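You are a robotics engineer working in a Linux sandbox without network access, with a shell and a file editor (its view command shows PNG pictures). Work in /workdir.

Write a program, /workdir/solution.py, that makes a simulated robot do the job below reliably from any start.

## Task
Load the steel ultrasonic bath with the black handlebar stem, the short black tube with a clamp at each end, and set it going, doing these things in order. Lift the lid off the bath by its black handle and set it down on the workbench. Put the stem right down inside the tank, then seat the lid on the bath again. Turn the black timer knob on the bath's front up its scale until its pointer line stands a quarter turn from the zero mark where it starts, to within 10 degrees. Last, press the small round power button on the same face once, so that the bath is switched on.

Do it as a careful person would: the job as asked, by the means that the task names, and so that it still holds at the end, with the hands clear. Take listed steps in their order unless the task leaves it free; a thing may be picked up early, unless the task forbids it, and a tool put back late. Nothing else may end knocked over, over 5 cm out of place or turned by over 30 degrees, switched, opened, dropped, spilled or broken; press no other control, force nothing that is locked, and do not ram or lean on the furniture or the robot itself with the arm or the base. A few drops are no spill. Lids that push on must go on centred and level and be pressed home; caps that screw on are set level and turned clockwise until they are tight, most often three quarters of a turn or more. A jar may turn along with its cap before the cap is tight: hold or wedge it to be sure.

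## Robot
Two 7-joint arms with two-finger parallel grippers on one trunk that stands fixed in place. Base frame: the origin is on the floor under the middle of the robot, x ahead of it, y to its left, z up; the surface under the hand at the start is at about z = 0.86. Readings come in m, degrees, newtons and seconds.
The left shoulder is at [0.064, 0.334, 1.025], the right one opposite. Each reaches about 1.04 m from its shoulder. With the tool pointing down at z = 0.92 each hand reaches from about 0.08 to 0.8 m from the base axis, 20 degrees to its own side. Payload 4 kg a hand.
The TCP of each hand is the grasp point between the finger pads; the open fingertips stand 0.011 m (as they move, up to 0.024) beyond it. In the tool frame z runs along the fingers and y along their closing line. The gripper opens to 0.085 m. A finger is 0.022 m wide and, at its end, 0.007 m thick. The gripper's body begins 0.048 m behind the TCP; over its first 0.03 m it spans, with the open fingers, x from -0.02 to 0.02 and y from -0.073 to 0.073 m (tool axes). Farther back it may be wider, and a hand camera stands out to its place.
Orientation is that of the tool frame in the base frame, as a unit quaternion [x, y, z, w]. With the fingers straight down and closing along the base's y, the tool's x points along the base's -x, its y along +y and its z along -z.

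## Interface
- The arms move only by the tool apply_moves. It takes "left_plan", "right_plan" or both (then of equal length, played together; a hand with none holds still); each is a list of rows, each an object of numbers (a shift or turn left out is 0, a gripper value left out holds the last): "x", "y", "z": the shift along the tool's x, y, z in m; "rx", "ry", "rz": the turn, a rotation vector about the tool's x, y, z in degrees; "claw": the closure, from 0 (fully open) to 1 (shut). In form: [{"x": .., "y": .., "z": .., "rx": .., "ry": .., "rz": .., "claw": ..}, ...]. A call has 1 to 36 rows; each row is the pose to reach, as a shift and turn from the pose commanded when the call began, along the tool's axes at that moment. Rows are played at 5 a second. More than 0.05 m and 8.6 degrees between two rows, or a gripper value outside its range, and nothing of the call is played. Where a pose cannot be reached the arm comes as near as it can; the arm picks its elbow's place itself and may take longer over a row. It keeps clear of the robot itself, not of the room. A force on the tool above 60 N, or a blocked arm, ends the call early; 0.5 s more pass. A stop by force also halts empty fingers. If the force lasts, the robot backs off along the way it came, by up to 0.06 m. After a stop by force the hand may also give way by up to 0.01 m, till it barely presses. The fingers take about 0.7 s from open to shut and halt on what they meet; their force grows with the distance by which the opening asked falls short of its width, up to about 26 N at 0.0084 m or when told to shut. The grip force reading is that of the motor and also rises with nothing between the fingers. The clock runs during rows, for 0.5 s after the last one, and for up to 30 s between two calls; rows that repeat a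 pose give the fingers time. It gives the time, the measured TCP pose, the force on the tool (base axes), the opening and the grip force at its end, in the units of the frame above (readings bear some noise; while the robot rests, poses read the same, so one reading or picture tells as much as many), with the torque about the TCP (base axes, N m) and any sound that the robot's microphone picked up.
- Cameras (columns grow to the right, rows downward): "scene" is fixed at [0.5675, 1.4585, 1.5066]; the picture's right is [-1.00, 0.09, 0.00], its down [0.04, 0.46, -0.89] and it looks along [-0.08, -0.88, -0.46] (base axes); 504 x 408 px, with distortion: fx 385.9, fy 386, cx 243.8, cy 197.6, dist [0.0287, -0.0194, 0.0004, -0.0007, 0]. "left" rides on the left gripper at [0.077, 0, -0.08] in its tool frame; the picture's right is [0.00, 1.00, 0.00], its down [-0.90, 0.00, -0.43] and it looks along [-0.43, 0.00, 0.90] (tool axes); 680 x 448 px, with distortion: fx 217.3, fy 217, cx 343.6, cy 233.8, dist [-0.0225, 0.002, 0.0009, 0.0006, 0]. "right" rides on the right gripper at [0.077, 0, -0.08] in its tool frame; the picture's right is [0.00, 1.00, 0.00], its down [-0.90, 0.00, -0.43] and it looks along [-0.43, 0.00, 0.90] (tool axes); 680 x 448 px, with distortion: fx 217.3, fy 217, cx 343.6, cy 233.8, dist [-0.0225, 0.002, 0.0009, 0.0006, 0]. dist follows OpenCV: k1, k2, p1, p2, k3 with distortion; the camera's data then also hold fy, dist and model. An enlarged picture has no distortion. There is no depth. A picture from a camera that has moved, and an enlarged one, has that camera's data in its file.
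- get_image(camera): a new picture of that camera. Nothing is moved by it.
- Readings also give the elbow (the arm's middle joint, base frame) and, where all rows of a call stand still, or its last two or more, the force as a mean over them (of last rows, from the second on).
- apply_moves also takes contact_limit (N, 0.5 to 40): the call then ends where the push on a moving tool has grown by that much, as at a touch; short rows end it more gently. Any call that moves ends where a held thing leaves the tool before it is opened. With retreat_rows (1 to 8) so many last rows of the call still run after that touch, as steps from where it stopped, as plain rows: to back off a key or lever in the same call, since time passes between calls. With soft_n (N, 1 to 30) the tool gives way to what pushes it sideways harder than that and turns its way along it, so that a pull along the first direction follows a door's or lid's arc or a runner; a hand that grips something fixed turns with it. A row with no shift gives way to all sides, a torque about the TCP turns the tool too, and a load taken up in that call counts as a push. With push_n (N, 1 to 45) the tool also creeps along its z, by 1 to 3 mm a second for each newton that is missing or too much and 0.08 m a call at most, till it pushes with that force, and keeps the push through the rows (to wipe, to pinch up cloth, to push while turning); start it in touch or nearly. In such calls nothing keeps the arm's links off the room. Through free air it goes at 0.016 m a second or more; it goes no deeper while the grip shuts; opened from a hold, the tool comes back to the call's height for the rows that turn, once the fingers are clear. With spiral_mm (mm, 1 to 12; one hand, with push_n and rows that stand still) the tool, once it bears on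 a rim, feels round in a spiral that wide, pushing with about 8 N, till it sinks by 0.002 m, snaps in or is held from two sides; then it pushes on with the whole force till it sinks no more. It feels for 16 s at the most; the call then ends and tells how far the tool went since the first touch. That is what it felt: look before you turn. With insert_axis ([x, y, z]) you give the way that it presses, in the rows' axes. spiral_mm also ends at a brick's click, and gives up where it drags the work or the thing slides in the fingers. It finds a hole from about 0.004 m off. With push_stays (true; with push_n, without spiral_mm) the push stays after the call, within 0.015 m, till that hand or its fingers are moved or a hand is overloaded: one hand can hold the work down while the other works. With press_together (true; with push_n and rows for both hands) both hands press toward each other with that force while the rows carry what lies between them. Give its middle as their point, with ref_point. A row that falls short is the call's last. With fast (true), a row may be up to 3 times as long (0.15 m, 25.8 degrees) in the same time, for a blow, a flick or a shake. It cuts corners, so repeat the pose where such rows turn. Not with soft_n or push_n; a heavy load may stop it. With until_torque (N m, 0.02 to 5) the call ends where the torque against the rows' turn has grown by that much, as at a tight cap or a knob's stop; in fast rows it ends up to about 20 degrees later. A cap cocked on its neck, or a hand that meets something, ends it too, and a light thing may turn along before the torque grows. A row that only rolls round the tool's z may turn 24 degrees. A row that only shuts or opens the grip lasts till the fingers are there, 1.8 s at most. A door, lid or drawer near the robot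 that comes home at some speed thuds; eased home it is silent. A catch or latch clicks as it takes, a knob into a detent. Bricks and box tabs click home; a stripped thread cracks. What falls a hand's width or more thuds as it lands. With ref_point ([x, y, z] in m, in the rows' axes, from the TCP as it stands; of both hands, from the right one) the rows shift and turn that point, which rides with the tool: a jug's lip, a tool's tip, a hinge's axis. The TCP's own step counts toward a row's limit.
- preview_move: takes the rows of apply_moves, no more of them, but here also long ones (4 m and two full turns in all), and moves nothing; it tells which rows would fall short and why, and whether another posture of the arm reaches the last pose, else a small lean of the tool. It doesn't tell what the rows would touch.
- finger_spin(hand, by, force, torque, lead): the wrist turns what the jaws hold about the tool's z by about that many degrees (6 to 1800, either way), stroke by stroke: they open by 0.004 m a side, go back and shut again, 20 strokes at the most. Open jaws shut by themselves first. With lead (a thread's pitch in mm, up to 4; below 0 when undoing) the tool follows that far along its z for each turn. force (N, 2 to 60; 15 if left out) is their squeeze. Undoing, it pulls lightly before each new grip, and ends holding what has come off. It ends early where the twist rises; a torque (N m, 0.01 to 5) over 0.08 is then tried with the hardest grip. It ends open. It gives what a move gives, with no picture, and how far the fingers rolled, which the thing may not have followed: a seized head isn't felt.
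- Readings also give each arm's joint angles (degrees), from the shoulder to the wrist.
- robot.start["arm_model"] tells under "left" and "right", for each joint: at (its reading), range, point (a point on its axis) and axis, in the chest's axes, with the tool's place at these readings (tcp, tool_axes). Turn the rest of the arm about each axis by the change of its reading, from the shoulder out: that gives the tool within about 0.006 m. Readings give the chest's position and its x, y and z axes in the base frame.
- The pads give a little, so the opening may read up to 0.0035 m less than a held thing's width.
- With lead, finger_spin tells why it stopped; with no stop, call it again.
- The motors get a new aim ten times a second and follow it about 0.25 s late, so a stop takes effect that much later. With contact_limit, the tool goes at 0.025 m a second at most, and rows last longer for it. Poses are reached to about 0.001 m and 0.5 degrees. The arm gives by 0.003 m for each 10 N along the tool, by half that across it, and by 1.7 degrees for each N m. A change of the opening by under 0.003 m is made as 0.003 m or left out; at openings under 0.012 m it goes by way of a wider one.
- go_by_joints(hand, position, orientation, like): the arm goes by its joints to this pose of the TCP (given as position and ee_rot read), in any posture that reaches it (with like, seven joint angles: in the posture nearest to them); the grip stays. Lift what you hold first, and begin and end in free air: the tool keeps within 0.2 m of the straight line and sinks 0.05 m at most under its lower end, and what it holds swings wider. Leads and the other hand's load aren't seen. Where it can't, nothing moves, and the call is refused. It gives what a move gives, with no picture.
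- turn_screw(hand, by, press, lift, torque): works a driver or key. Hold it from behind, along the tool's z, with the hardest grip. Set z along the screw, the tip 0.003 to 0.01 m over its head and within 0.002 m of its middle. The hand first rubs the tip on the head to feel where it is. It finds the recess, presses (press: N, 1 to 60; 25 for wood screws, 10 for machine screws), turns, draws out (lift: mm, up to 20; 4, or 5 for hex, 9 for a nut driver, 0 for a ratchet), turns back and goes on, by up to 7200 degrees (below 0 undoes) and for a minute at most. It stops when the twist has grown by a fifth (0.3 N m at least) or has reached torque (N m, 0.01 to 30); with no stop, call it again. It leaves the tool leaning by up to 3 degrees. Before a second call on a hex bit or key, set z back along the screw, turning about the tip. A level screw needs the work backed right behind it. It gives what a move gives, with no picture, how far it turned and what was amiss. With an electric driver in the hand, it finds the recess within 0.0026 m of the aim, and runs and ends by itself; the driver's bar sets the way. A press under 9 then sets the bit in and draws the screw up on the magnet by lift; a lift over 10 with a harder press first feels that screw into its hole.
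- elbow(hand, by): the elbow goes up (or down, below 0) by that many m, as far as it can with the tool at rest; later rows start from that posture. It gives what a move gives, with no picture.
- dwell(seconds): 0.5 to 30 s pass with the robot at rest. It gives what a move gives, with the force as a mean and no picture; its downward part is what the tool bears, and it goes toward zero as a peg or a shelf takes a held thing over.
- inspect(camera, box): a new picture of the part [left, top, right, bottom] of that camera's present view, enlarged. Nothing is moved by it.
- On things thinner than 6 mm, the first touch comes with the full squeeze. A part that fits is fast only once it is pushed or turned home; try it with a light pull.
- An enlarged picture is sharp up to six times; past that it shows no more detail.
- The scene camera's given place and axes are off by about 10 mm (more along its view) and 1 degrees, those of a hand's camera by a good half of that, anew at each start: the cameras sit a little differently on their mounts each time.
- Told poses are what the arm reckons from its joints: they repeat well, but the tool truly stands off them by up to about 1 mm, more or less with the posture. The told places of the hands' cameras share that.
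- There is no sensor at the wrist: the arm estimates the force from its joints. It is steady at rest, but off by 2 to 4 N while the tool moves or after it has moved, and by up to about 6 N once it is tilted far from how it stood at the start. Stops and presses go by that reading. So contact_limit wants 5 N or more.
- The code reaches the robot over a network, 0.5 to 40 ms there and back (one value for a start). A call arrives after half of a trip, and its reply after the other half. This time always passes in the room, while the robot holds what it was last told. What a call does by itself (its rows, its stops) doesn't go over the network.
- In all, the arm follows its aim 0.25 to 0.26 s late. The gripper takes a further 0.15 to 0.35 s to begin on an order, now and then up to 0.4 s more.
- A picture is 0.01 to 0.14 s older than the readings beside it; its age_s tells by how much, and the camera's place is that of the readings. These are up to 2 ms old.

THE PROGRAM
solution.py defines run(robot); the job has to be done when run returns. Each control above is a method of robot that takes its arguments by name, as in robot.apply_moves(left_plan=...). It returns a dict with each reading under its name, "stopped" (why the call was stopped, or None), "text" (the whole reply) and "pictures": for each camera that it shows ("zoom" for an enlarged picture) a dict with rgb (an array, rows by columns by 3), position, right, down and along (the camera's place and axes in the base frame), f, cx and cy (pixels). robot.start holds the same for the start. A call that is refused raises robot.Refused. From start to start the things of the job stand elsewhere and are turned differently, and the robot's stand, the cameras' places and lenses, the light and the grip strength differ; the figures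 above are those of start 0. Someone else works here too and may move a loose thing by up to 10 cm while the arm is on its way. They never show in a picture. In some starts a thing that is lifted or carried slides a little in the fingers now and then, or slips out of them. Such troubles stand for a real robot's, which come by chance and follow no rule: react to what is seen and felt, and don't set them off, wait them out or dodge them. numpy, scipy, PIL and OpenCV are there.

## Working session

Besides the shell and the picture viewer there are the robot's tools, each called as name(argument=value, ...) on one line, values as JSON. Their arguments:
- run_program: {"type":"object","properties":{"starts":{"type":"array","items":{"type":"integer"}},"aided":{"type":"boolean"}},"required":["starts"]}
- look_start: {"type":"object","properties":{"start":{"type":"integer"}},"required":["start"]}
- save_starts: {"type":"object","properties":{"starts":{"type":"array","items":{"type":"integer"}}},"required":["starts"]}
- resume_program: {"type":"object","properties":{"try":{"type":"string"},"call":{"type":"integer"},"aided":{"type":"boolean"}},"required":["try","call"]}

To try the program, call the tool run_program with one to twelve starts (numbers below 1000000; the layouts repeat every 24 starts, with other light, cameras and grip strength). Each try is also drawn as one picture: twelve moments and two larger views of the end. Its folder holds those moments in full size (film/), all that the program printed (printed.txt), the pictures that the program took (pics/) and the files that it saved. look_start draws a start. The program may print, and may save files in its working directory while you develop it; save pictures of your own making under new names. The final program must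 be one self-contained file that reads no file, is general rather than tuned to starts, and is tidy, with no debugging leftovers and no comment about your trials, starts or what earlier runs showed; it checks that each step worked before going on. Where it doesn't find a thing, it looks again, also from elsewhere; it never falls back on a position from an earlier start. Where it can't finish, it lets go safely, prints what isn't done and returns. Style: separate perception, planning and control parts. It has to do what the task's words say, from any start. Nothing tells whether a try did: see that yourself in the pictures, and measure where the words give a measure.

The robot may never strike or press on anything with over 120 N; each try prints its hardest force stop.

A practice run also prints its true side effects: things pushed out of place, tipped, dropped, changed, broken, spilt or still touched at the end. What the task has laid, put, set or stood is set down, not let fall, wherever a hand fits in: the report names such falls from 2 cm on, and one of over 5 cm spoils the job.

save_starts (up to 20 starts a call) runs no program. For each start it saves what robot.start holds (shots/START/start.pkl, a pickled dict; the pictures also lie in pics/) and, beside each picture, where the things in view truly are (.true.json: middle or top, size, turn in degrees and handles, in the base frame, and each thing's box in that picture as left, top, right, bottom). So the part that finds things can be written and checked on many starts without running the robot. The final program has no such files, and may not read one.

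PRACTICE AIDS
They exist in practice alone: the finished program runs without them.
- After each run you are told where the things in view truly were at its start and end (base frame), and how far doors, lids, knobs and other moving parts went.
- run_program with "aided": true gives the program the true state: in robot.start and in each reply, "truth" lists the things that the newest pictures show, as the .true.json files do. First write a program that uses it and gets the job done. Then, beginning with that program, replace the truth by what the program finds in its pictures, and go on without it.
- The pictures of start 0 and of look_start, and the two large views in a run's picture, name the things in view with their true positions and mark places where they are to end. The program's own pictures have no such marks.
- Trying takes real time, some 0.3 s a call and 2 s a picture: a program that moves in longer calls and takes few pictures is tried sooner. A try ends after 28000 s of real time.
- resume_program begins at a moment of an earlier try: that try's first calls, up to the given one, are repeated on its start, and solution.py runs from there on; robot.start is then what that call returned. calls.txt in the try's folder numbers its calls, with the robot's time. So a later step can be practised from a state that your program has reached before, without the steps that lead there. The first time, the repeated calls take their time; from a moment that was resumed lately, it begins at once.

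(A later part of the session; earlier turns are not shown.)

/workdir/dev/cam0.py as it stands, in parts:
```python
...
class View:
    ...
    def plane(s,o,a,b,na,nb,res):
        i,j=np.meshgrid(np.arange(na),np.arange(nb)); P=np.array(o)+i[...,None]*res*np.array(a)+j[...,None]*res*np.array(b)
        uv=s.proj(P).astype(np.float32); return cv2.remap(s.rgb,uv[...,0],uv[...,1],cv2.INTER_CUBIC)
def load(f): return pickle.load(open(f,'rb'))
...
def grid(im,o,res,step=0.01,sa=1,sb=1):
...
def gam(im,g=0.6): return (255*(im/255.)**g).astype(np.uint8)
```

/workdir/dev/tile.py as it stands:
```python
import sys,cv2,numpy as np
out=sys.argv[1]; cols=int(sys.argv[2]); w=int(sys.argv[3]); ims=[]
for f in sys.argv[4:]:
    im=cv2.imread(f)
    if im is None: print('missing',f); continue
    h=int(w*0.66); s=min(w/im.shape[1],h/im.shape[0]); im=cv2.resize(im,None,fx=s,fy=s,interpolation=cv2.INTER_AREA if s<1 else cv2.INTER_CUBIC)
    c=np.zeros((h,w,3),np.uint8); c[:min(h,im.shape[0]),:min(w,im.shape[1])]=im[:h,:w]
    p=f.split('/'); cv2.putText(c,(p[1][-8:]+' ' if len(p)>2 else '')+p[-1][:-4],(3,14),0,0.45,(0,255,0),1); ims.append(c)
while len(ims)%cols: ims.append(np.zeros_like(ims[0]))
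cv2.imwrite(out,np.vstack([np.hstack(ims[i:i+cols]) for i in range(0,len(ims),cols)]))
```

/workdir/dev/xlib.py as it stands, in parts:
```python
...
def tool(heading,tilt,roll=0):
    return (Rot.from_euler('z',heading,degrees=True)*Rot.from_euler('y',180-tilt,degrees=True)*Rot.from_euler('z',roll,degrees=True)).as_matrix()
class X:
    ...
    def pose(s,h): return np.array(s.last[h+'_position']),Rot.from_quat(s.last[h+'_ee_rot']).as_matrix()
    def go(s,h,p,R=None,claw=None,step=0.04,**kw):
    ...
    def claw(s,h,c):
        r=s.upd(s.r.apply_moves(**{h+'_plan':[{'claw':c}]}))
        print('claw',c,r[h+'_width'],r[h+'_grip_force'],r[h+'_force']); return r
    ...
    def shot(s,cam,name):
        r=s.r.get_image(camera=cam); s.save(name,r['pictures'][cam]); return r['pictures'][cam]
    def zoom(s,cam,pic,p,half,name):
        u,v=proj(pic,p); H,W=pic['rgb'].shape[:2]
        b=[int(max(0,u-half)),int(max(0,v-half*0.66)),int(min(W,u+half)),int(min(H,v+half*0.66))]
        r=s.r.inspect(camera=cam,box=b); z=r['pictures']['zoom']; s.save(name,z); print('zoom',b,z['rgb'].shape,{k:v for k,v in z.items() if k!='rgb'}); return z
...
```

run_program(starts=[18], aided=true)

```text
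start 18: the program ran to its end; ended at 50 s after 24 calls; force stops 0; side effects: none; picture: runs/006_start18/film.png
truly, at the start (base frame, m): bath lid middle [0.771, -0.241, 1.056], turned -89.0 degrees; plywood workbench top [0.65, 0.35, 0.86], turned -90.0 degrees; handlebar stem middle [0.355, -0.118, 0.881], turned -79.0 degrees; ultrasonic bath middle [0.771, -0.241, 0.95], turned -89.0 degrees; ultrasonic bath timer knob middle [0.675, -0.276, 0.892], turned to 0.0 degrees (shut 0.0, open 270.0); ultrasonic bath power button middle [0.682, -0.337, 0.886], slid to -0.0 (shut 0.0, open 0.002); thickness gauge plunger middle [0.4, -0.32, 1.01], slid to -0.0 (shut 0.0, open 0.03); thickness gauge power button middle [0.38, -0.342, 0.955], slid to -0.0 (shut 0.0, open 0.003); feeler arm middle [0.551, -0.58, 1.025], turned to 105.0 degrees (shut -3.0, open 105.0); nail brush middle [0.3, 0.25, 0.877], turned 0.0 degrees; run-out handwheel middle [0.367, -0.584, 0.895], turned to 60.0 degrees (shut 0.0, open 360.0); brake rotor middle [0.566, 0.175, 0.861], turned -90.0 degrees
truly, at the end (base frame, m): bath lid middle [0.56, -0.05, 0.876], turned -88.0 degrees; plywood workbench top [0.65, 0.35, 0.86], turned -90.0 degrees; handlebar stem middle [0.334, -0.07, 0.881], turned -80.0 degrees; ultrasonic bath middle [0.771, -0.241, 0.95], turned -89.0 degrees; ultrasonic bath timer knob middle [0.675, -0.276, 0.892], turned to 0.0 degrees (shut 0.0, open 270.0); ultrasonic bath power button middle [0.682, -0.337, 0.886], slid to -0.0 (shut 0.0, open 0.002); thickness gauge plunger middle [0.4, -0.32, 1.01], slid to -0.0 (shut 0.0, open 0.03); thickness gauge power button middle [0.38, -0.342, 0.955], slid to -0.0 (shut 0.0, open 0.003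); rotors drawer middle [0.436, 0.086, 0.746], slid to 0.0 (shut 0.0, open 0.36); glazed brake pad middle [0.4, 0.42, 0.862], turned -90.0 degrees; worn out brake pad middle [0.4, 0.35, 0.862], turned -90.0 degrees; nail brush middle [0.3, 0.25, 0.877], turned 0.0 degrees; brake rotor middle [0.566, 0.175, 0.861], turned -90.0 degrees; sponge middle [0.5, 0.65, 0.876]; brake rotor middle [0.568, 0.367, 0.861], turned -90.0 degrees
truly, parts that move: ultrasonic bath timer knob turns from 0 (shut) to 270 (open) degrees: 0 at the start, 0 to 0 on the way, 0 at the end; ultrasonic bath power button slides from 0 (shut) to 2 (open) mm: -0 at the start, -0 to -0 on the way, -0 at the end; thickness gauge plunger slides from 0 (shut) to 30 (open) mm: -0 at the start, -0 to -0 on the way, -0 at the end; thickness gauge power button slides from 0 (shut) to 3 (open) mm: -0 at the start, -0 to -0 on the way, -0 at the end; feeler arm turns from -3 (shut) to 105 (open) degrees: 105 at the start, 105 to 105 on the way, 105 at the end; run-out handwheel turns from 0 (shut) to 360 (open) degrees: 60 at the start, 60 to 60 on the way, 60 at the end; shock pump handle slides from 0 (shut) to 90 (open) mm: 0 at the start, 0 to 0 on the way, 0 at the end; spray bottle trigger turns from 0 (shut) to 20 (open) degrees: -0 at the start, -0 to -0 on the way, -0 at the end
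.93] err [-0.0002 -0.0002 -0.0002] 0.21 None F [0.2, -0.5, -2.0] w 0.0076 q [38.6, 30.0, 4.2, 93.2, 16.2, 39.6, 45.0] t 31.2 []
go right [ 0.56 -0.05  0.87] err [-0.0001  0.0003  0.0236] 0.16 stopped in row 2 (right hand): the force on the tool changed by as much as was asked; the commanded pose now lies on the row's line, as far along as the tool got F [1.9, -1.6, -1.1] w 0.0076 q [39.0, 33.0, 4.9, 95.9, 17.3, 34.1, 43.0] t 33.6 []
claw 0.7 0.0255 0.0 [1.5, -1.4, 1.6]
go right [ 0.537 -0.05   1.05 ] err [-0.0001 -0.0008 -0.0012] 0.52 None F [0.2, 0.1, -0.8] w 0.0255 q [37.8, 21.3, 1.1, 83.5, 14.1, 58.2, 48.2] t 36.3 []
go right [ 0.355 -0.118  1.031] err [ 0.0008 -0.0004  0.001 ] 0.27 None F [1.0, 0.5, 0.5] w 0.0851 q [17.2, 10.0, -21.7, 98.9, 4.1, 71.6, 151.0] t 39.9 []
go right [ 0.432 -0.118  0.951] err [ 0.0001  0.0002 -0.0011] 0.26 None F [0.1, 0.0, -0.5] w 0.0851 q [17.1, 23.1, -17.2, 97.5, 7.5, 60.8, 154.4] t 41.0 []
zoom [236, 46, 496, 217] (449, 680, 3) {'position': array([ 0.3575, -0.1321,  1.0303]), 'right': array([-0.1931,  0.9812,  0.001 ]), 'down': array([0.8865, 0.174 , 0.4287]), 'along': array([ 0.4205,  0.0836, -0.9034]), 'f': 552.5, 'cx': 281.2, 'cy': 491.8, 'age_s': 0.033}
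go right [ 0.295 -0.118  0.961] err [-0.0008  0.001   0.0006] 0.23 None F [3.0, -0.6, 0.9] w 0.0851 q [38.9, -3.1, -30.5, 139.7, 53.7, 35.6, 78.6] t 43.3 []
zoom [198, 140, 458, 311] (449, 680, 3) {'position': array([ 0.188 , -0.1373,  0.9827]), 'right': array([-0.1936,  0.9811, -0.0025]), 'down': array([0.4784, 0.0966, 0.8728]), 'along': array([ 0.8565,  0.1677, -0.4881]), 'f': 560.9, 'cx': 381.8, 'cy': 246.7, 'age_s': 0.03}
go right [ 0.355 -0.041  0.961] err [ 0.0006 -0.0006 -0.0009] 0.39 None F [0.4, 0.1, 0.8] w 0.0851 q [28.8, 20.9, -20.8, 99.1, 8.1, 61.7, 48.5] t 46.7 []
zoom [197, 219, 457, 390] (449, 680, 3) {'position': array([0.3421, 0.0348, 1.0401]), 'right': array([ 0.9822,  0.188 , -0.0026]), 'down': array([ 0.1707, -0.8857,  0.4317]), 'along': array([ 0.0789, -0.4245, -0.902 ]), 'f': 558.1, 'cx': 384.4, 'cy': 39.0, 'age_s': 0.026}
go right [ 0.278 -0.118  0.951] err [ 0.0003  0.0001 -0.0003] 0.44 None F [1.2, 0.1, -1.5] w 0.0851 q [37.3, 6.6, -7.4, 118.9, 1.1, 54.2, -33.9] t 49.9 []
zoom [238, 50, 498, 222] (449, 680, 3) {'position': array([ 0.3541, -0.1025,  1.0314]), 'right': array([ 0.1989, -0.98  , -0.0022]), 'down': array([-0.8868, -0.1809,  0.4254]), 'along': array([-0.4172, -0.0827, -0.905 ]), 'f': 549.8, 'cx': 276.3, 'cy': 478.9, 'age_s': 0.036}
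```

```bash
cd /workdir; d=runs/006_start18; head -9 $d/printed.txt | cut -c1-200; cat $d/calls.txt | tr '\n' ';'; cat > dev/t3.py <<'E'
import sys; sys.path.insert(0,'dev')
from cam0 import *
x=np.load('dev/c18.npy'); d='runs/006_start18/'
ims=[]
for i in range(4):
    q=load(d+f'c{i}.pkl'); print(q['truth']['handlebar stem'])
c=np.array([0.334,-0.07,0.86]); a=np.radians(-80); ex=np.array([np.cos(a),np.sin(a),0]); ey=np.array([-np.sin(a),np.cos(a),0]); ez=np.array([0,0,1.])
def top(f,z):
    v=View(load(f)['pic'],x); return grid(gam(v.plane(c-0.09*ex+0.05*ey+z*ez,ex,-ey,720,400,0.00025),0.5),(-0.09,0.05),0.00025,sb=-1)
def front(f,y):
    v=View(load(f)['pic'],x); return grid(gam(v.plane(c-0.09*ex+y*ey+0.07*ez,ex,-ez,720,400,0.00025),0.5),(-0.09,0.07),0.00025,sb=-1)
r1=np.hstack([top(d+'cz0.pkl',0.041),top(d+'cz2.pkl',0.041)])
r2=np.hstack([top(d+'cz3.pkl',0.041),front(d+'cz1.pkl',0)])
cv2.imwrite('view/t.png',np.vstack([r1,r2])[:,:,::-1])
E
python3 dev/t3.py
```

```text
gj [ -26.8   -5.3    0.    83.2    0.   102.1 -153.1] 0.0 [-21.8, -5.4, 4.2, 83.2, 0.6, 102.2, -154.0] 15.4 [ 0.0004 -0.0002  0.0005] None
gj [ 8.9 38.6  0.6 30.7  2.5 88.8 82.9] 0.0 [9.2, 38.6, 1.4, 30.7, 1.8, 89.0, 83.0] 20.5 [-0.0005  0.0002 -0.0001] None
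go right [ 0.752 -0.241  1.112] err [ 0.0003 -0.0009  0.0003] 0.35 None F [0.3, 0.4, 0.0] w 0.0258 q [8.9, 40.5, 1.2, 39.3, 2.2, 78.3, 82.8] t 22.2 []
go right [ 0.768 -0.241  1.073] err [-0.0006  0.0007  0.0018] 0.29 None F [-0.6, -0.3, 3.6] w 0.0258 q [8.6, 42.3, 0.8, 43.1, 2.2, 72.5, 82.5] t 24.4 []
claw 1 0.0076 34.3 [1.5, 0.2, 3.5]
go right [ 0.771 -0.241  1.126] err [-0.0006 -0.0003 -0.0011] 0.16 None F [0.9, 1.0, -1.0] w 0.0076 q [8.4, 45.5, 0.8, 27.4, 2.0, 85.3, 83.2] t 27.4 []
go right [0.56 0.   1.12] err [-0.0015 -0.0008 -0.0006] 0.37 None F [0.9, -0.1, -2.1] w 0.0076 q [41.2, 26.6, 1.2, 62.6, 14.0, 73.9, 49.1] t 29.7 []
go right [ 0.56 -0.05  0.93] err [-0.0002 -0.0002 -0.0002] 0.21 None F [0.2, -0.5, -2.0] w 0.0076 q [38.6, 30.0, 4.2, 93.2, 16.2, 39.6, 45.0] t 31.2 []
go right [ 0.56 -0.05  0.87] err [-0.0001  0.0003  0.0236] 0.16 stopped in row 2 (right hand): the force on the tool changed by as much as was asked; the commanded pose now lies on the row's line, as 
1 15.4 s go_by_joints;2 20.5 s go_by_joints;3 22.2 s apply_moves;4 24.4 s apply_moves;5 25.7 s apply_moves;6 27.4 s apply_moves;7 29.7 s apply_moves;8 31.2 s apply_moves;9 33.6 s apply_moves;10 35.0 s apply_moves;11 36.3 s apply_moves;12 39.9 s apply_moves;13 41.0 s apply_moves;14 41.0 s get_image;15 41.1 s inspect;16 43.3 s apply_moves;17 43.3 s get_image;18 43.3 s inspect;19 46.7 s apply_moves;20 46.7 s get_image;21 46.8 s inspect;22 49.9 s apply_moves;23 50.0 s get_image;24 50.0 s inspect;{'name': 'handlebar stem', 'centre': [0.34, -0.084, 0.881], 'size': [0.144, 0.041, 0.042], 'yaw': -80.0, 'tilt': 0, 'foot_top_z': [0.86, 0.903]}
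{'name': 'handlebar stem', 'centre': [0.334, -0.07, 0.881], 'size': [0.144, 0.041, 0.042], 'yaw': -80.0, 'tilt': 0, 'foot_top_z': [0.86, 0.903]}
{'name': 'handlebar stem', 'centre': [0.334, -0.07, 0.881], 'size': [0.144, 0.041, 0.042], 'yaw': -80.0, 'tilt': 0, 'foot_top_z': [0.86, 0.903]}
{'name': 'handlebar stem', 'centre': [0.334, -0.07, 0.881], 'size': [0.144, 0.041, 0.042], 'yaw': -80.0, 'tilt': 0, 'foot_top_z': [0.86, 0.903]}
```

View /workdir/view/t.png

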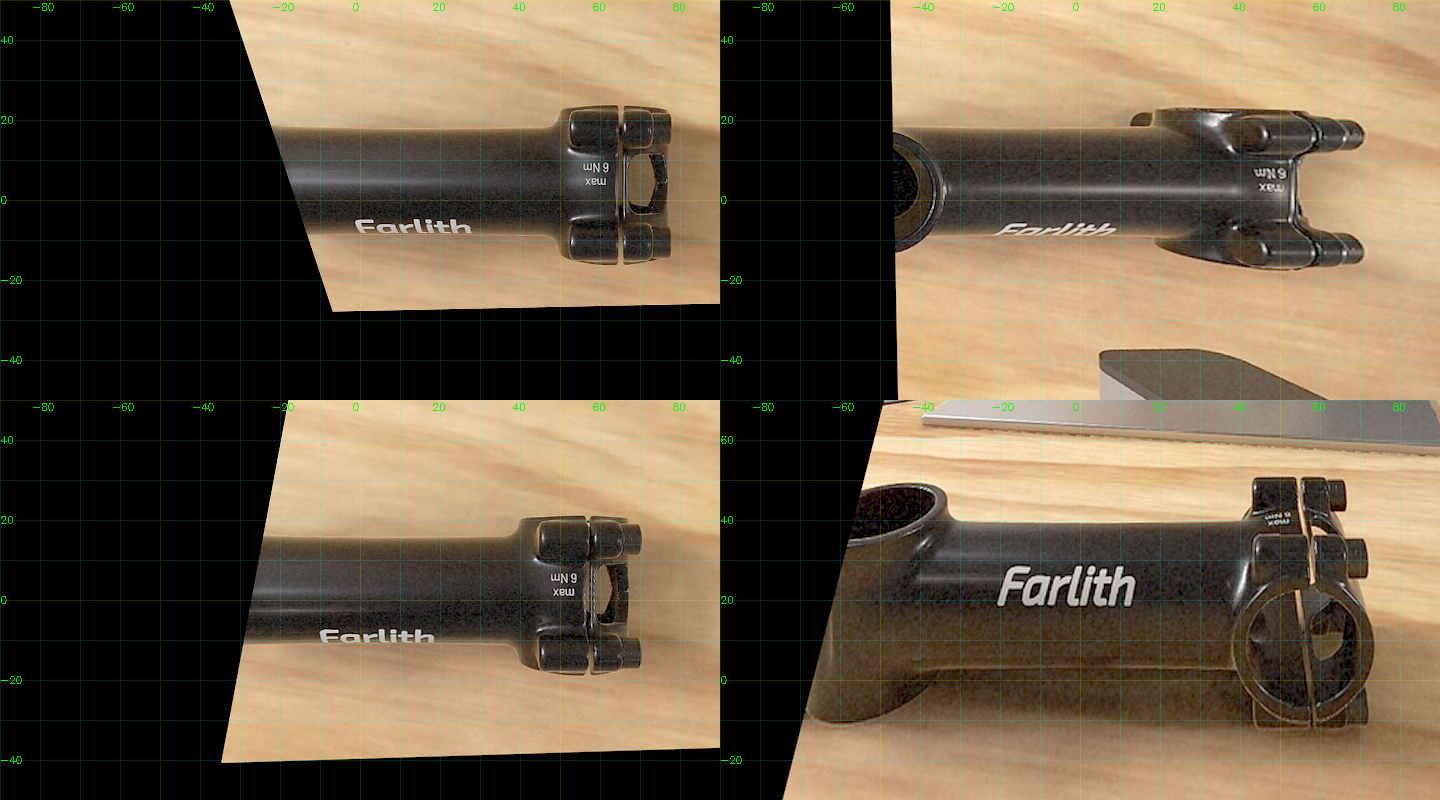

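```bash
cd /workdir; cat > dev/t3.py <<'E'
import sys; sys.path.insert(0,'dev')
from cam0 import *
x=np.load('dev/c18.npy'); d='runs/006_start18/'
def mk(c,a):
    global C,ex,ey,ez
    C=np.array(c); a=np.radians(a); ex=np.array([np.cos(a),np.sin(a),0]); ey=np.array([-np.sin(a),np.cos(a),0]); ez=np.array([0,0,1.])
def top(f,z):
    v=View(load(f)['pic'],x); return grid(gam(v.plane(C-0.09*ex+0.04*ey+z*ez,ex,-ey,720,320,0.00025),0.5),(-0.09,0.04),0.00025,sb=-1)
def front(f,y):
    v=View(load(f)['pic'],x); return grid(gam(v.plane(C-0.09*ex+y*ey+0.06*ez,ex,-ez,720,320,0.00025),0.5),(-0.09,0.06),0.00025,sb=-1)
mk([0.355,-0.118,0.86],-79); a=top('runs/004_start18/b12.pkl',0.041)
mk([0.334,-0.07,0.86],-80)
r1=np.hstack([a,top(d+'c2.pkl',0.041)])
r2=np.hstack([top(d+'c3.pkl',0.041),front(d+'c1.pkl',0)])
cv2.imwrite('view/t.png',np.vstack([r1,r2])[:,:,::-1])
E
python3 dev/t3.py
```

```text
(no output)
```

View /workdir/view/t.png

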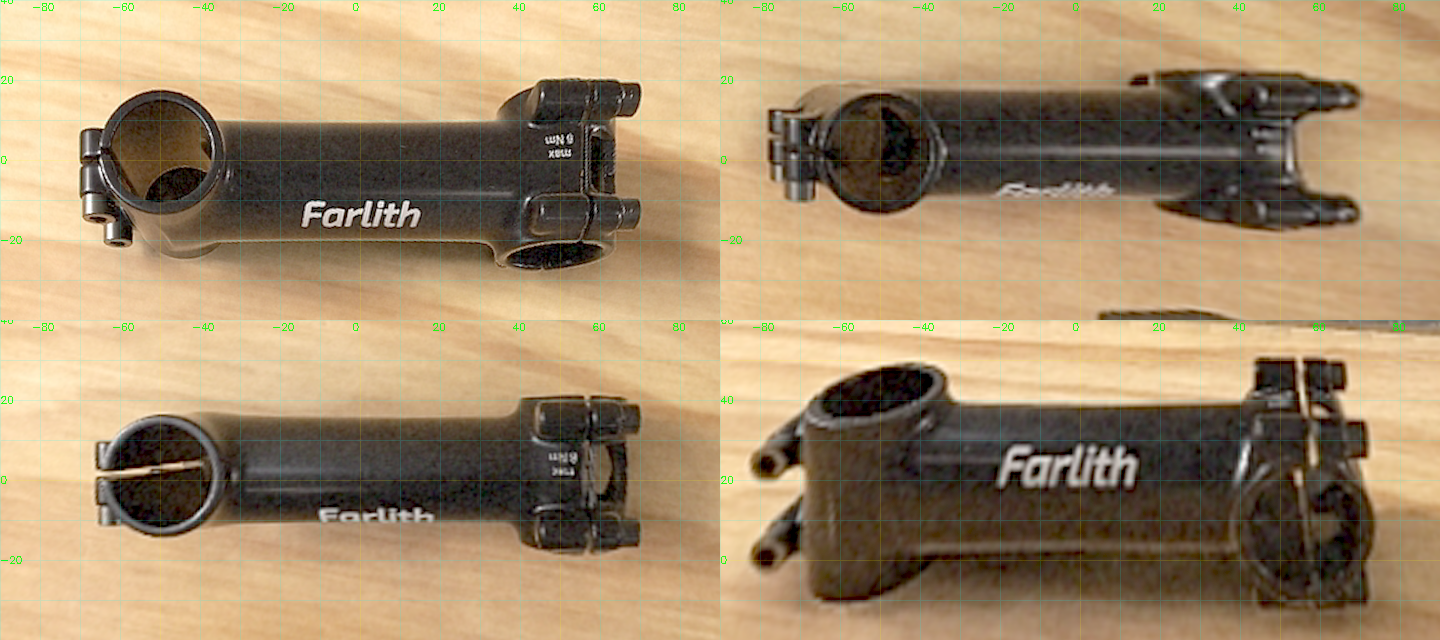

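```bash
cd /workdir; cat dev/xlib.py dev/kin0.py - > solution.py <<'E'
def run(robot):
    x=X(robot)
    c=np.array([0.771,-0.241,0.86]); hd=0.7
    s=np.array([0.334,-0.07,0.881]); sy=-80
    x.go('right',s+[0,0,0.1],tool(sy,0,0),claw=0.3)
    x.go('right',s+[0,0,0.012],tool(sy,0,0),contact_limit=10)
    x.claw('right',1)
    x.go('right',s+[0,0,0.25],tool(sy,0,0),step=0.02)
    print(robot.dwell(seconds=0.6)['right_force'])
    x.shot('right','d0'); print(x.truth['handlebar stem'])
    x.go('right',c+[-0.02,0,0.24],tool(hd,15,90))
    x.go('right',c+[0,0,0.19],tool(hd,10,90))
    x.go('right',c+[0.008,0,0.15],tool(hd,8,90),contact_limit=8)
    x.go('right',c+[0.008,0,0.09],tool(hd,8,90),contact_limit=8)
    x.shot('right','d1'); print(x.truth['handlebar stem'])
    p=x.shot('scene','d2');x.zoom('scene',p,c+[0,0,0.2],90,'d3')
    p0,R=x.pose('right')
    x.go('right',p0+[0,0,0.004],R)
    x.claw('right',0.55); print(x.last['text'][-300:])
    x.shot('right','d4'); print(x.truth['handlebar stem'])
    x.go('right',c+[-0.02,0,0.24],tool(hd,15,90))
    x.shot('right','d5'); print(x.truth['handlebar stem'])
E
```

```text
(no output)
```

resume_program(try="runs/006_start18", call=24, aided=true)

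```text
start 18: the program ran to its end; ended at 75 s after 18 calls; force stops 0; side effects: handlebar stem was let fall 3 cm into its place; picture: runs/007_start18/film.png
truly, at the start (base frame, m): bath lid middle [0.771, -0.241, 1.056], turned -89.0 degrees; plywood workbench top [0.65, 0.35, 0.86], turned -90.0 degrees; handlebar stem middle [0.355, -0.118, 0.881], turned -79.0 degrees; ultrasonic bath middle [0.771, -0.241, 0.95], turned -89.0 degrees; ultrasonic bath timer knob middle [0.675, -0.276, 0.892], turned to 0.0 degrees (shut 0.0, open 270.0); ultrasonic bath power button middle [0.682, -0.337, 0.886], slid to -0.0 (shut 0.0, open 0.002); thickness gauge plunger middle [0.4, -0.32, 1.01], slid to -0.0 (shut 0.0, open 0.03); thickness gauge power button middle [0.38, -0.342, 0.955], slid to -0.0 (shut 0.0, open 0.003); feeler arm middle [0.551, -0.58, 1.025], turned to 105.0 degrees (shut -3.0, open 105.0); nail brush middle [0.3, 0.25, 0.877], turned 0.0 degrees; run-out handwheel middle [0.367, -0.584, 0.895], turned to 60.0 degrees (shut 0.0, open 360.0); brake rotor middle [0.566, 0.175, 0.861], turned -90.0 degrees
truly, at the end (base frame, m): bath lid middle [0.56, -0.05, 0.876], turned -88.0 degrees; plywood workbench top [0.65, 0.35, 0.86], turned -90.0 degrees; handlebar stem middle [0.774, -0.239, 0.941], turned -89.0 degrees; ultrasonic bath middle [0.771, -0.241, 0.95], turned -89.0 degrees; ultrasonic bath timer knob middle [0.675, -0.276, 0.892], turned to 0.0 degrees (shut 0.0, open 270.0); ultrasonic bath power button middle [0.682, -0.337, 0.886], slid to -0.0 (shut 0.0, open 0.002); shock pump handle middle [1.0, -0.18, 1.102], slid to 0.0 (shut 0.0, open 0.09); ultrasonic bath cord middle [0.987, -0.298, 0.914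]; spray bottle middle [0.98, -0.028, 0.995], turned -90.0 degrees; glazed brake pad middle [0.4, 0.42, 0.862], turned -90.0 degrees; worn out brake pad middle [0.4, 0.35, 0.862], turned -90.0 degrees; thickness gauge plunger middle [0.4, -0.32, 1.01], slid to -0.0 (shut 0.0, open 0.03); nail brush middle [0.3, 0.25, 0.877], turned 0.0 degrees; ultrasonic bath plug middle [1.097, -0.39, 1.02], turned -90.0 degrees; feeler arm middle [0.551, -0.58, 1.025], turned to 105.0 degrees (shut -3.0, open 105.0); thickness gauge power button middle [0.38, -0.342, 0.955], slid to -0.0 (shut 0.0, open 0.003)
truly, parts that move: ultrasonic bath timer knob turns from 0 (shut) to 270 (open) degrees: 0 at the start, 0 to 0 on the way, 0 at the end; ultrasonic bath power button slides from 0 (shut) to 2 (open) mm: -0 at the start, -0 to -0 on the way, -0 at the end; thickness gauge plunger slides from 0 (shut) to 30 (open) mm: -0 at the start, -0 to -0 on the way, -0 at the end; thickness gauge power button slides from 0 (shut) to 3 (open) mm: -0 at the start, -0 to -0 on the way, -0 at the end; feeler arm turns from -3 (shut) to 105 (open) degrees: 105 at the start, 105 to 105 on the way, 105 at the end; run-out handwheel turns from 0 (shut) to 360 (open) degrees: 60 at the start, 60 to 60 on the way, 60 at the end; shock pump handle slides from 0 (shut) to 90 (open) mm: 0 at the start, 0 to 0 on the way, 0 at the end; spray bottle trigger turns from 0 (shut) to 20 (open) degrees: -0 at the start, -0 to -0 on the way, -0 at the end
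47.1] t 57.1 []
claw 1 0.0308 34.5 [0.3, -0.8, 0.2]
go right [ 0.334 -0.07   1.131] err [0.0006 0.     0.0006] 0.22 None F [1.5, 0.6, -2.9] w 0.0308 q [26.5, 9.7, -20.7, 80.8, 3.4, 90.0, 52.9] t 61.9 []
[1.5, 0.7, -2.6]
{'name': 'handlebar stem', 'centre': [0.334, -0.069, 1.12], 'size': [0.144, 0.041, 0.042], 'yaw': -80.0, 'tilt': 0, 'foot_top_z': [1.098, 1.141]}
go right [ 0.751 -0.241  1.1  ] err [ 0.0008  0.0021 -0.003 ] 0.49 None F [0.7, -0.3, -2.0] w 0.0308 q [6.8, 50.1, -7.2, 21.4, 7.8, 94.0, 81.7] t 66.0 []
go right [ 0.771 -0.241  1.05 ] err [-0.0034 -0.0003  0.0076] 1.22 None F [-0.5, -0.8, -2.0] w 0.0308 q [7.4, 61.5, -5.7, 3.2, 6.9, 104.2, 83.5] t 67.5 []
go right [ 0.779 -0.241  1.01 ] err [-0.0047 -0.0001  0.0107] 1.18 None F [-0.1, 1.6, 0.0] w 0.0308 q [7.5, 65.0, -0.7, 1.9, 1.8, 104.0, 83.7] t 69.7 []
go right [ 0.779 -0.241  0.95 ] err [-0.0041 -0.0004  0.05  ] 0.69 stopped in row 1 (right hand): the force on the tool changed by as much as was asked; the commanded pose now lies on the row's line, as far along as the tool got F [6.6, 0.6, 0.6] w 0.0308 q [7.3, 61.4, -1.0, 14.0, 2.0, 96.0, 83.3] t 71.5 []
{'name': 'handlebar stem', 'centre': [0.777, -0.24, 0.988], 'size': [0.144, 0.041, 0.042], 'yaw': -89.0, 'tilt': 9, 'foot_top_z': [0.964, 1.013]}
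zoom [264, 155, 444, 274] (408, 504, 3) {'position': array([ 0.0975, -0.7952,  1.4639]), 'right': array([ 0.7986, -0.6018,  0.    ]), 'down': array([-0.24  , -0.3184, -0.9171]), 'along': array([ 0.5519,  0.7324, -0.3987]), 'f': 1423.1, 'cx': -56.7, 'cy': 156.8, 'age_s': 0.09}
go right [ 0.775 -0.241  1.004] err [ 0.0002  0.0005 -0.0005] 0.0 None F [-0.2, -0.2, -1.4] w 0.0308 q [7.4, 62.3, -0.9, 11.2, 2.0, 97.9, 83.3] t 72.3 []
claw 0.55 0.0388 0.0 [0.0, -0.4, -0.5]
width: 0.0388
right_grip_force: 0.0
right_joint angles: [7.4, 62.6, -0.9, 10.4, 2.0, 98.3, 83.3]
right_elbow: [0.4311, -0.2869, 1.219]
right joints allow a turn about the tool's z of: [260.0, -90.0]
chest position: [0.0002, 0.0, 1.0246]
chest axes: [[1.0, 0.0, 0.0], [0.0, 1.0, 0.0], [0.0, 0.0, 1.0]]
{'name': 'handlebar stem', 'centre': [0.774, -0.239, 0.941], 'size': [0.144, 0.041, 0.042], 'yaw': -89.0, 'tilt': 0, 'foot_top_z': [0.92, 0.962]}
go right [ 0.751 -0.241  1.1  ] err [-0.0004 -0.0005 -0.0003] 0.15 None F [-1.0, 0.3, -0.2] w 0.0388 q [7.8, 49.0, -1.1, 23.0, 2.9, 93.1, 82.8] t 74.9 []
{'name': 'handlebar stem', 'centre': [0.774, -0.239, 0.941], 'size': [0.144, 0.041, 0.042], 'yaw': -89.0, 'tilt': 0, 'foot_top_z': [0.92, 0.962]}
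```

```bash
cd /workdir; cat dev/xlib.py dev/kin0.py - > solution.py <<'E'
def run(robot):
    x=X(robot)
    c=np.array([0.771,-0.241,0.86]); hd=0.7
    s=np.array([0.334,-0.07,0.881]); sy=-80
    a=np.array([np.cos(np.radians(sy)),np.sin(np.radians(sy)),0]); b=np.array([-a[1],a[0],0])
    R=tool(sy,40,0); g=s-0.048*a+0.002*b+[0,0,0.003]-R[:,2]*0.012
    x.go('right',g+[0,0,0.1],tool(sy,0,0),claw=0.4)
    x.go('right',g-R[:,2]*0.06,R)
    x.go('right',g,R,contact_limit=10)
    x.claw('right',1)
    x.go('right',g+[0,0,0.25],R,step=0.02)
    print(robot.dwell(seconds=0.6)['right_force'])
    x.shot('right','d0'); print(x.truth['handlebar stem'])
    x.go('right',g+[0,0,0.28],tool(sy,0,0))
    x.go('right',c+[-0.02,0.05,0.31],tool(hd,25,90))
    x.go('right',c+[0.015,0.05,0.2],tool(hd,25,90))
    x.shot('scene','d1'); print(x.truth['handlebar stem'])
    x.go('right',c+[0.015,0.05,0.17],tool(hd,25,90),contact_limit=8)
    x.shot('right','d2'); print(x.truth['handlebar stem'])
    x.go('right',c+[0.015,0.05,0.158],tool(hd,25,90),contact_limit=8)
    x.shot('right','d3'); print(x.truth['handlebar stem'])
    p=x.shot('scene','d4');x.zoom('scene',p,c+[0,0,0.2],90,'d5')
    x.claw('right',0.55)
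    x.shot('right','d6'); print(x.truth['handlebar stem'])
    x.go('right',c+[-0.02,0.05,0.24],tool(hd,25,90))
    x.shot('right','d7'); print(x.truth['handlebar stem'])
E
```

```text
(no output)
```

resume_program(try="runs/006_start18", call=24, aided=true)

```text
start 18: the program ran to its end; ended at 75 s after 21 calls; force stops 0; side effects: handlebar stem was let fall 4 cm into its place; picture: runs/008_start18/film.png
truly, at the start (base frame, m): bath lid middle [0.771, -0.241, 1.056], turned -89.0 degrees; plywood workbench top [0.65, 0.35, 0.86], turned -90.0 degrees; handlebar stem middle [0.355, -0.118, 0.881], turned -79.0 degrees; ultrasonic bath middle [0.771, -0.241, 0.95], turned -89.0 degrees; ultrasonic bath timer knob middle [0.675, -0.276, 0.892], turned to 0.0 degrees (shut 0.0, open 270.0); ultrasonic bath power button middle [0.682, -0.337, 0.886], slid to -0.0 (shut 0.0, open 0.002); thickness gauge plunger middle [0.4, -0.32, 1.01], slid to -0.0 (shut 0.0, open 0.03); thickness gauge power button middle [0.38, -0.342, 0.955], slid to -0.0 (shut 0.0, open 0.003); feeler arm middle [0.551, -0.58, 1.025], turned to 105.0 degrees (shut -3.0, open 105.0); nail brush middle [0.3, 0.25, 0.877], turned 0.0 degrees; run-out handwheel middle [0.367, -0.584, 0.895], turned to 60.0 degrees (shut 0.0, open 360.0); brake rotor middle [0.566, 0.175, 0.861], turned -90.0 degrees
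truly, at the end (base frame, m): bath lid middle [0.56, -0.05, 0.876], turned -88.0 degrees; plywood workbench top [0.65, 0.35, 0.86], turned -90.0 degrees; handlebar stem middle [0.809, -0.22, 0.941], turned -90.0 degrees; ultrasonic bath middle [0.771, -0.241, 0.95], turned -89.0 degrees; ultrasonic bath timer knob middle [0.675, -0.276, 0.892], turned to 0.0 degrees (shut 0.0, open 270.0); ultrasonic bath power button middle [0.682, -0.337, 0.886], slid to -0.0 (shut 0.0, open 0.002); shock pump handle middle [1.0, -0.18, 1.102], slid to 0.0 (shut 0.0, open 0.09); spray bottle trigger middle [0.98, 0.009, 1.085], turned to -0.0 degrees (shut 0.0, open 20.0); spray bottle middle [0.98, -0.028, 0.995], turned -90.0 degrees; ultrasonic bath cord middle [0.987, -0.298, 0.914]; glazed brake pad middle [0.4, 0.42, 0.862], turned -90.0 degrees; worn out brake pad middle [0.4, 0.35, 0.862], turned -90.0 degrees; nail brush middle [0.3, 0.25, 0.877], turned 0.0 degrees; thickness gauge plunger middle [0.4, -0.32, 1.01], slid to -0.0 (shut 0.0, open 0.03); ultrasonic bath plug middle [1.097, -0.39, 1.02], turned -90.0 degrees; bicycle saddle middle [0.812, 0.165, 0.888], turned -90.0 degrees
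truly, parts that move: ultrasonic bath timer knob turns from 0 (shut) to 270 (open) degrees: 0 at the start, 0 to 0 on the way, 0 at the end; ultrasonic bath power button slides from 0 (shut) to 2 (open) mm: -0 at the start, -0 to -0 on the way, -0 at the end; thickness gauge plunger slides from 0 (shut) to 30 (open) mm: -0 at the start, -0 to -0 on the way, -0 at the end; thickness gauge power button slides from 0 (shut) to 3 (open) mm: -0 at the start, -0 to -0 on the way, -0 at the end; feeler arm turns from -3 (shut) to 105 (open) degrees: 105 at the start, 105 to 105 on the way, 105 at the end; run-out handwheel turns from 0 (shut) to 360 (open) degrees: 60 at the start, 60 to 60 on the way, 60 at the end; rotors drawer slides from 0 (shut) to 360 (open) mm: 0 at the start, 0 to 0 on the way, 0 at the end; shock pump handle slides from 0 (shut) to 90 (open) mm: 0 at the start, 0 to 0 on the way, 0 at the end
o right [ 0.326 -0.015  0.893] err [-0.0003 -0.0001 -0.0003] 0.15 None F [-0.5, 1.1, 2.1] w 0.0513 q [58.6, 47.5, -12.7, 78.8, 27.8, 91.8, 21.0] t 57.8 []
claw 1 0.0312 35.0 [0.1, 0.4, 1.8]
go right [ 0.326 -0.015  1.143] err [-0.0006 -0.0004 -0.0087] 0.57 None F [0.2, -1.7, -1.3] w 0.0312 q [89.6, 42.2, 58.6, 55.1, 1.4, 117.2, 67.3] t 63.2 []
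[0.2, -1.5, -1.3]
{'name': 'handlebar stem', 'centre': [0.335, -0.069, 1.123], 'size': [0.144, 0.041, 0.042], 'yaw': -80.0, 'tilt': 1, 'foot_top_z': [1.101, 1.145]}
go right [ 0.326 -0.015  1.173] err [-0.0008  0.0001  0.0003] 0.34 None F [0.7, -0.2, -2.7] w 0.0312 q [87.9, 18.4, 58.2, 68.2, -15.5, 101.4, 65.6] t 66.1 []
go right [ 0.751 -0.191  1.17 ] err [ 0.0005 -0.0018 -0.0031] 0.56 None F [0.5, 0.4, -1.4] w 0.0312 q [25.0, 45.0, 50.8, 27.4, -36.9, 90.3, 88.7] t 69.0 []
go right [ 0.786 -0.191  1.06 ] err [-0.0034  0.0003 -0.0026] 1.62 None F [-6.6, 0.1, -0.2] w 0.0312 q [29.6, 49.9, 52.8, 42.2, -39.2, 75.7, 93.0] t 70.1 []
{'name': 'handlebar stem', 'centre': [0.795, -0.23, 1.024], 'size': [0.144, 0.041, 0.042], 'yaw': -80.0, 'tilt': 36, 'foot_top_z': [0.967, 1.081]}
go right [ 0.786 -0.191  1.03 ] err [0.0015 0.001  0.0009] 0.52 None F [-4.8, -0.5, 0.8] w 0.0315 q [31.2, 49.7, 51.7, 49.0, -39.5, 68.5, 96.4] t 71.8 []
{'name': 'handlebar stem', 'centre': [0.798, -0.231, 1.006], 'size': [0.144, 0.041, 0.042], 'yaw': -84.0, 'tilt': 30, 'foot_top_z': [0.96, 1.052]}
go right [ 0.786 -0.191  1.018] err [ 0.0017 -0.0012  0.0012] 0.99 None F [-1.2, -0.1, -1.9] w 0.0312 q [31.2, 49.6, 50.7, 51.4, -39.9, 66.2, 98.3] t 72.9 []
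{'name': 'handlebar stem', 'centre': [0.799, -0.234, 0.996], 'size': [0.144, 0.041, 0.042], 'yaw': -84.0, 'tilt': 29, 'foot_top_z': [0.953, 1.039]}
zoom [264, 155, 444, 274] (408, 504, 3) {'position': array([ 0.0975, -0.7952,  1.4639]), 'right': array([ 0.7986, -0.6018,  0.    ]), 'down': array([-0.24  , -0.3184, -0.9171]), 'along': array([ 0.5519,  0.7324, -0.3987]), 'f': 1423.1, 'cx': -56.7, 'cy': 156.8, 'age_s': 0.126}
claw 0.55 0.0388 0.0 [0.7, -0.3, -0.2]
{'name': 'handlebar stem', 'centre': [0.809, -0.22, 0.941], 'size': [0.144, 0.041, 0.042], 'yaw': -90.0, 'tilt': 0, 'foot_top_z': [0.92, 0.962]}
go right [ 0.751 -0.191  1.1  ] err [-0.0002 -0.0011  0.    ] 0.34 None F [1.7, -0.8, -0.6] w 0.0388 q [33.6, 43.6, 54.3, 48.3, -36.7, 75.3, 95.1] t 75.3 []
{'name': 'handlebar stem', 'centre': [0.809, -0.22, 0.941], 'size': [0.144, 0.041, 0.042], 'yaw': -90.0, 'tilt': 0, 'foot_top_z': [0.92, 0.962]}
```

```bash
cd /workdir; d=runs/008_start18; grep -v zoom $d/printed.txt | cut -c1-190;  python3 dev/tile.py view/t.png 3 500 $d/d{0,1,3,5,6,7}.png
```

```text
go right [ 0.326 -0.015  0.993] err [ 0.0004 -0.0005 -0.0003] 0.12 None F [1.3, -0.5, 0.0] w 0.0513 q [33.0, 18.9, -22.4, 95.5, 7.7, 67.2, 42.7] t 53.2 []
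go right [0.32  0.023 0.939] err [-0.0002  0.0003  0.0008] 0.18 None F [-0.3, -0.4, 0.8] w 0.0513 q [60.9, 48.2, -13.9, 67.5, 27.4, 102.3, 23.0] t 54.9 []
go right [ 0.326 -0.015  0.893] err [-0.0003 -0.0001 -0.0003] 0.15 None F [-0.5, 1.1, 2.1] w 0.0513 q [58.6, 47.5, -12.7, 78.8, 27.8, 91.8, 21.0] t 57.8 []
claw 1 0.0312 35.0 [0.1, 0.4, 1.8]
go right [ 0.326 -0.015  1.143] err [-0.0006 -0.0004 -0.0087] 0.57 None F [0.2, -1.7, -1.3] w 0.0312 q [89.6, 42.2, 58.6, 55.1, 1.4, 117.2, 67.3] t 63.2 []
[0.2, -1.5, -1.3]
{'name': 'handlebar stem', 'centre': [0.335, -0.069, 1.123], 'size': [0.144, 0.041, 0.042], 'yaw': -80.0, 'tilt': 1, 'foot_top_z': [1.101, 1.145]}
go right [ 0.326 -0.015  1.173] err [-0.0008  0.0001  0.0003] 0.34 None F [0.7, -0.2, -2.7] w 0.0312 q [87.9, 18.4, 58.2, 68.2, -15.5, 101.4, 65.6] t 66.1 []
go right [ 0.751 -0.191  1.17 ] err [ 0.0005 -0.0018 -0.0031] 0.56 None F [0.5, 0.4, -1.4] w 0.0312 q [25.0, 45.0, 50.8, 27.4, -36.9, 90.3, 88.7] t 69.0 []
go right [ 0.786 -0.191  1.06 ] err [-0.0034  0.0003 -0.0026] 1.62 None F [-6.6, 0.1, -0.2] w 0.0312 q [29.6, 49.9, 52.8, 42.2, -39.2, 75.7, 93.0] t 70.1 []
{'name': 'handlebar stem', 'centre': [0.795, -0.23, 1.024], 'size': [0.144, 0.041, 0.042], 'yaw': -80.0, 'tilt': 36, 'foot_top_z': [0.967, 1.081]}
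go right [ 0.786 -0.191  1.03 ] err [0.0015 0.001  0.0009] 0.52 None F [-4.8, -0.5, 0.8] w 0.0315 q [31.2, 49.7, 51.7, 49.0, -39.5, 68.5, 96.4] t 71.8 []
{'name': 'handlebar stem', 'centre': [0.798, -0.231, 1.006], 'size': [0.144, 0.041, 0.042], 'yaw': -84.0, 'tilt': 30, 'foot_top_z': [0.96, 1.052]}
go right [ 0.786 -0.191  1.018] err [ 0.0017 -0.0012  0.0012] 0.99 None F [-1.2, -0.1, -1.9] w 0.0312 q [31.2, 49.6, 50.7, 51.4, -39.9, 66.2, 98.3] t 72.9 []
{'name': 'handlebar stem', 'centre': [0.799, -0.234, 0.996], 'size': [0.144, 0.041, 0.042], 'yaw': -84.0, 'tilt': 29, 'foot_top_z': [0.953, 1.039]}
claw 0.55 0.0388 0.0 [0.7, -0.3, -0.2]
{'name': 'handlebar stem', 'centre': [0.809, -0.22, 0.941], 'size': [0.144, 0.041, 0.042], 'yaw': -90.0, 'tilt': 0, 'foot_top_z': [0.92, 0.962]}
go right [ 0.751 -0.191  1.1  ] err [-0.0002 -0.0011  0.    ] 0.34 None F [1.7, -0.8, -0.6] w 0.0388 q [33.6, 43.6, 54.3, 48.3, -36.7, 75.3, 95.1] t 75.3 []
{'name': 'handlebar stem', 'centre': [0.809, -0.22, 0.941], 'size': [0.144, 0.041, 0.042], 'yaw': -90.0, 'tilt': 0, 'foot_top_z': [0.92, 0.962]}
```

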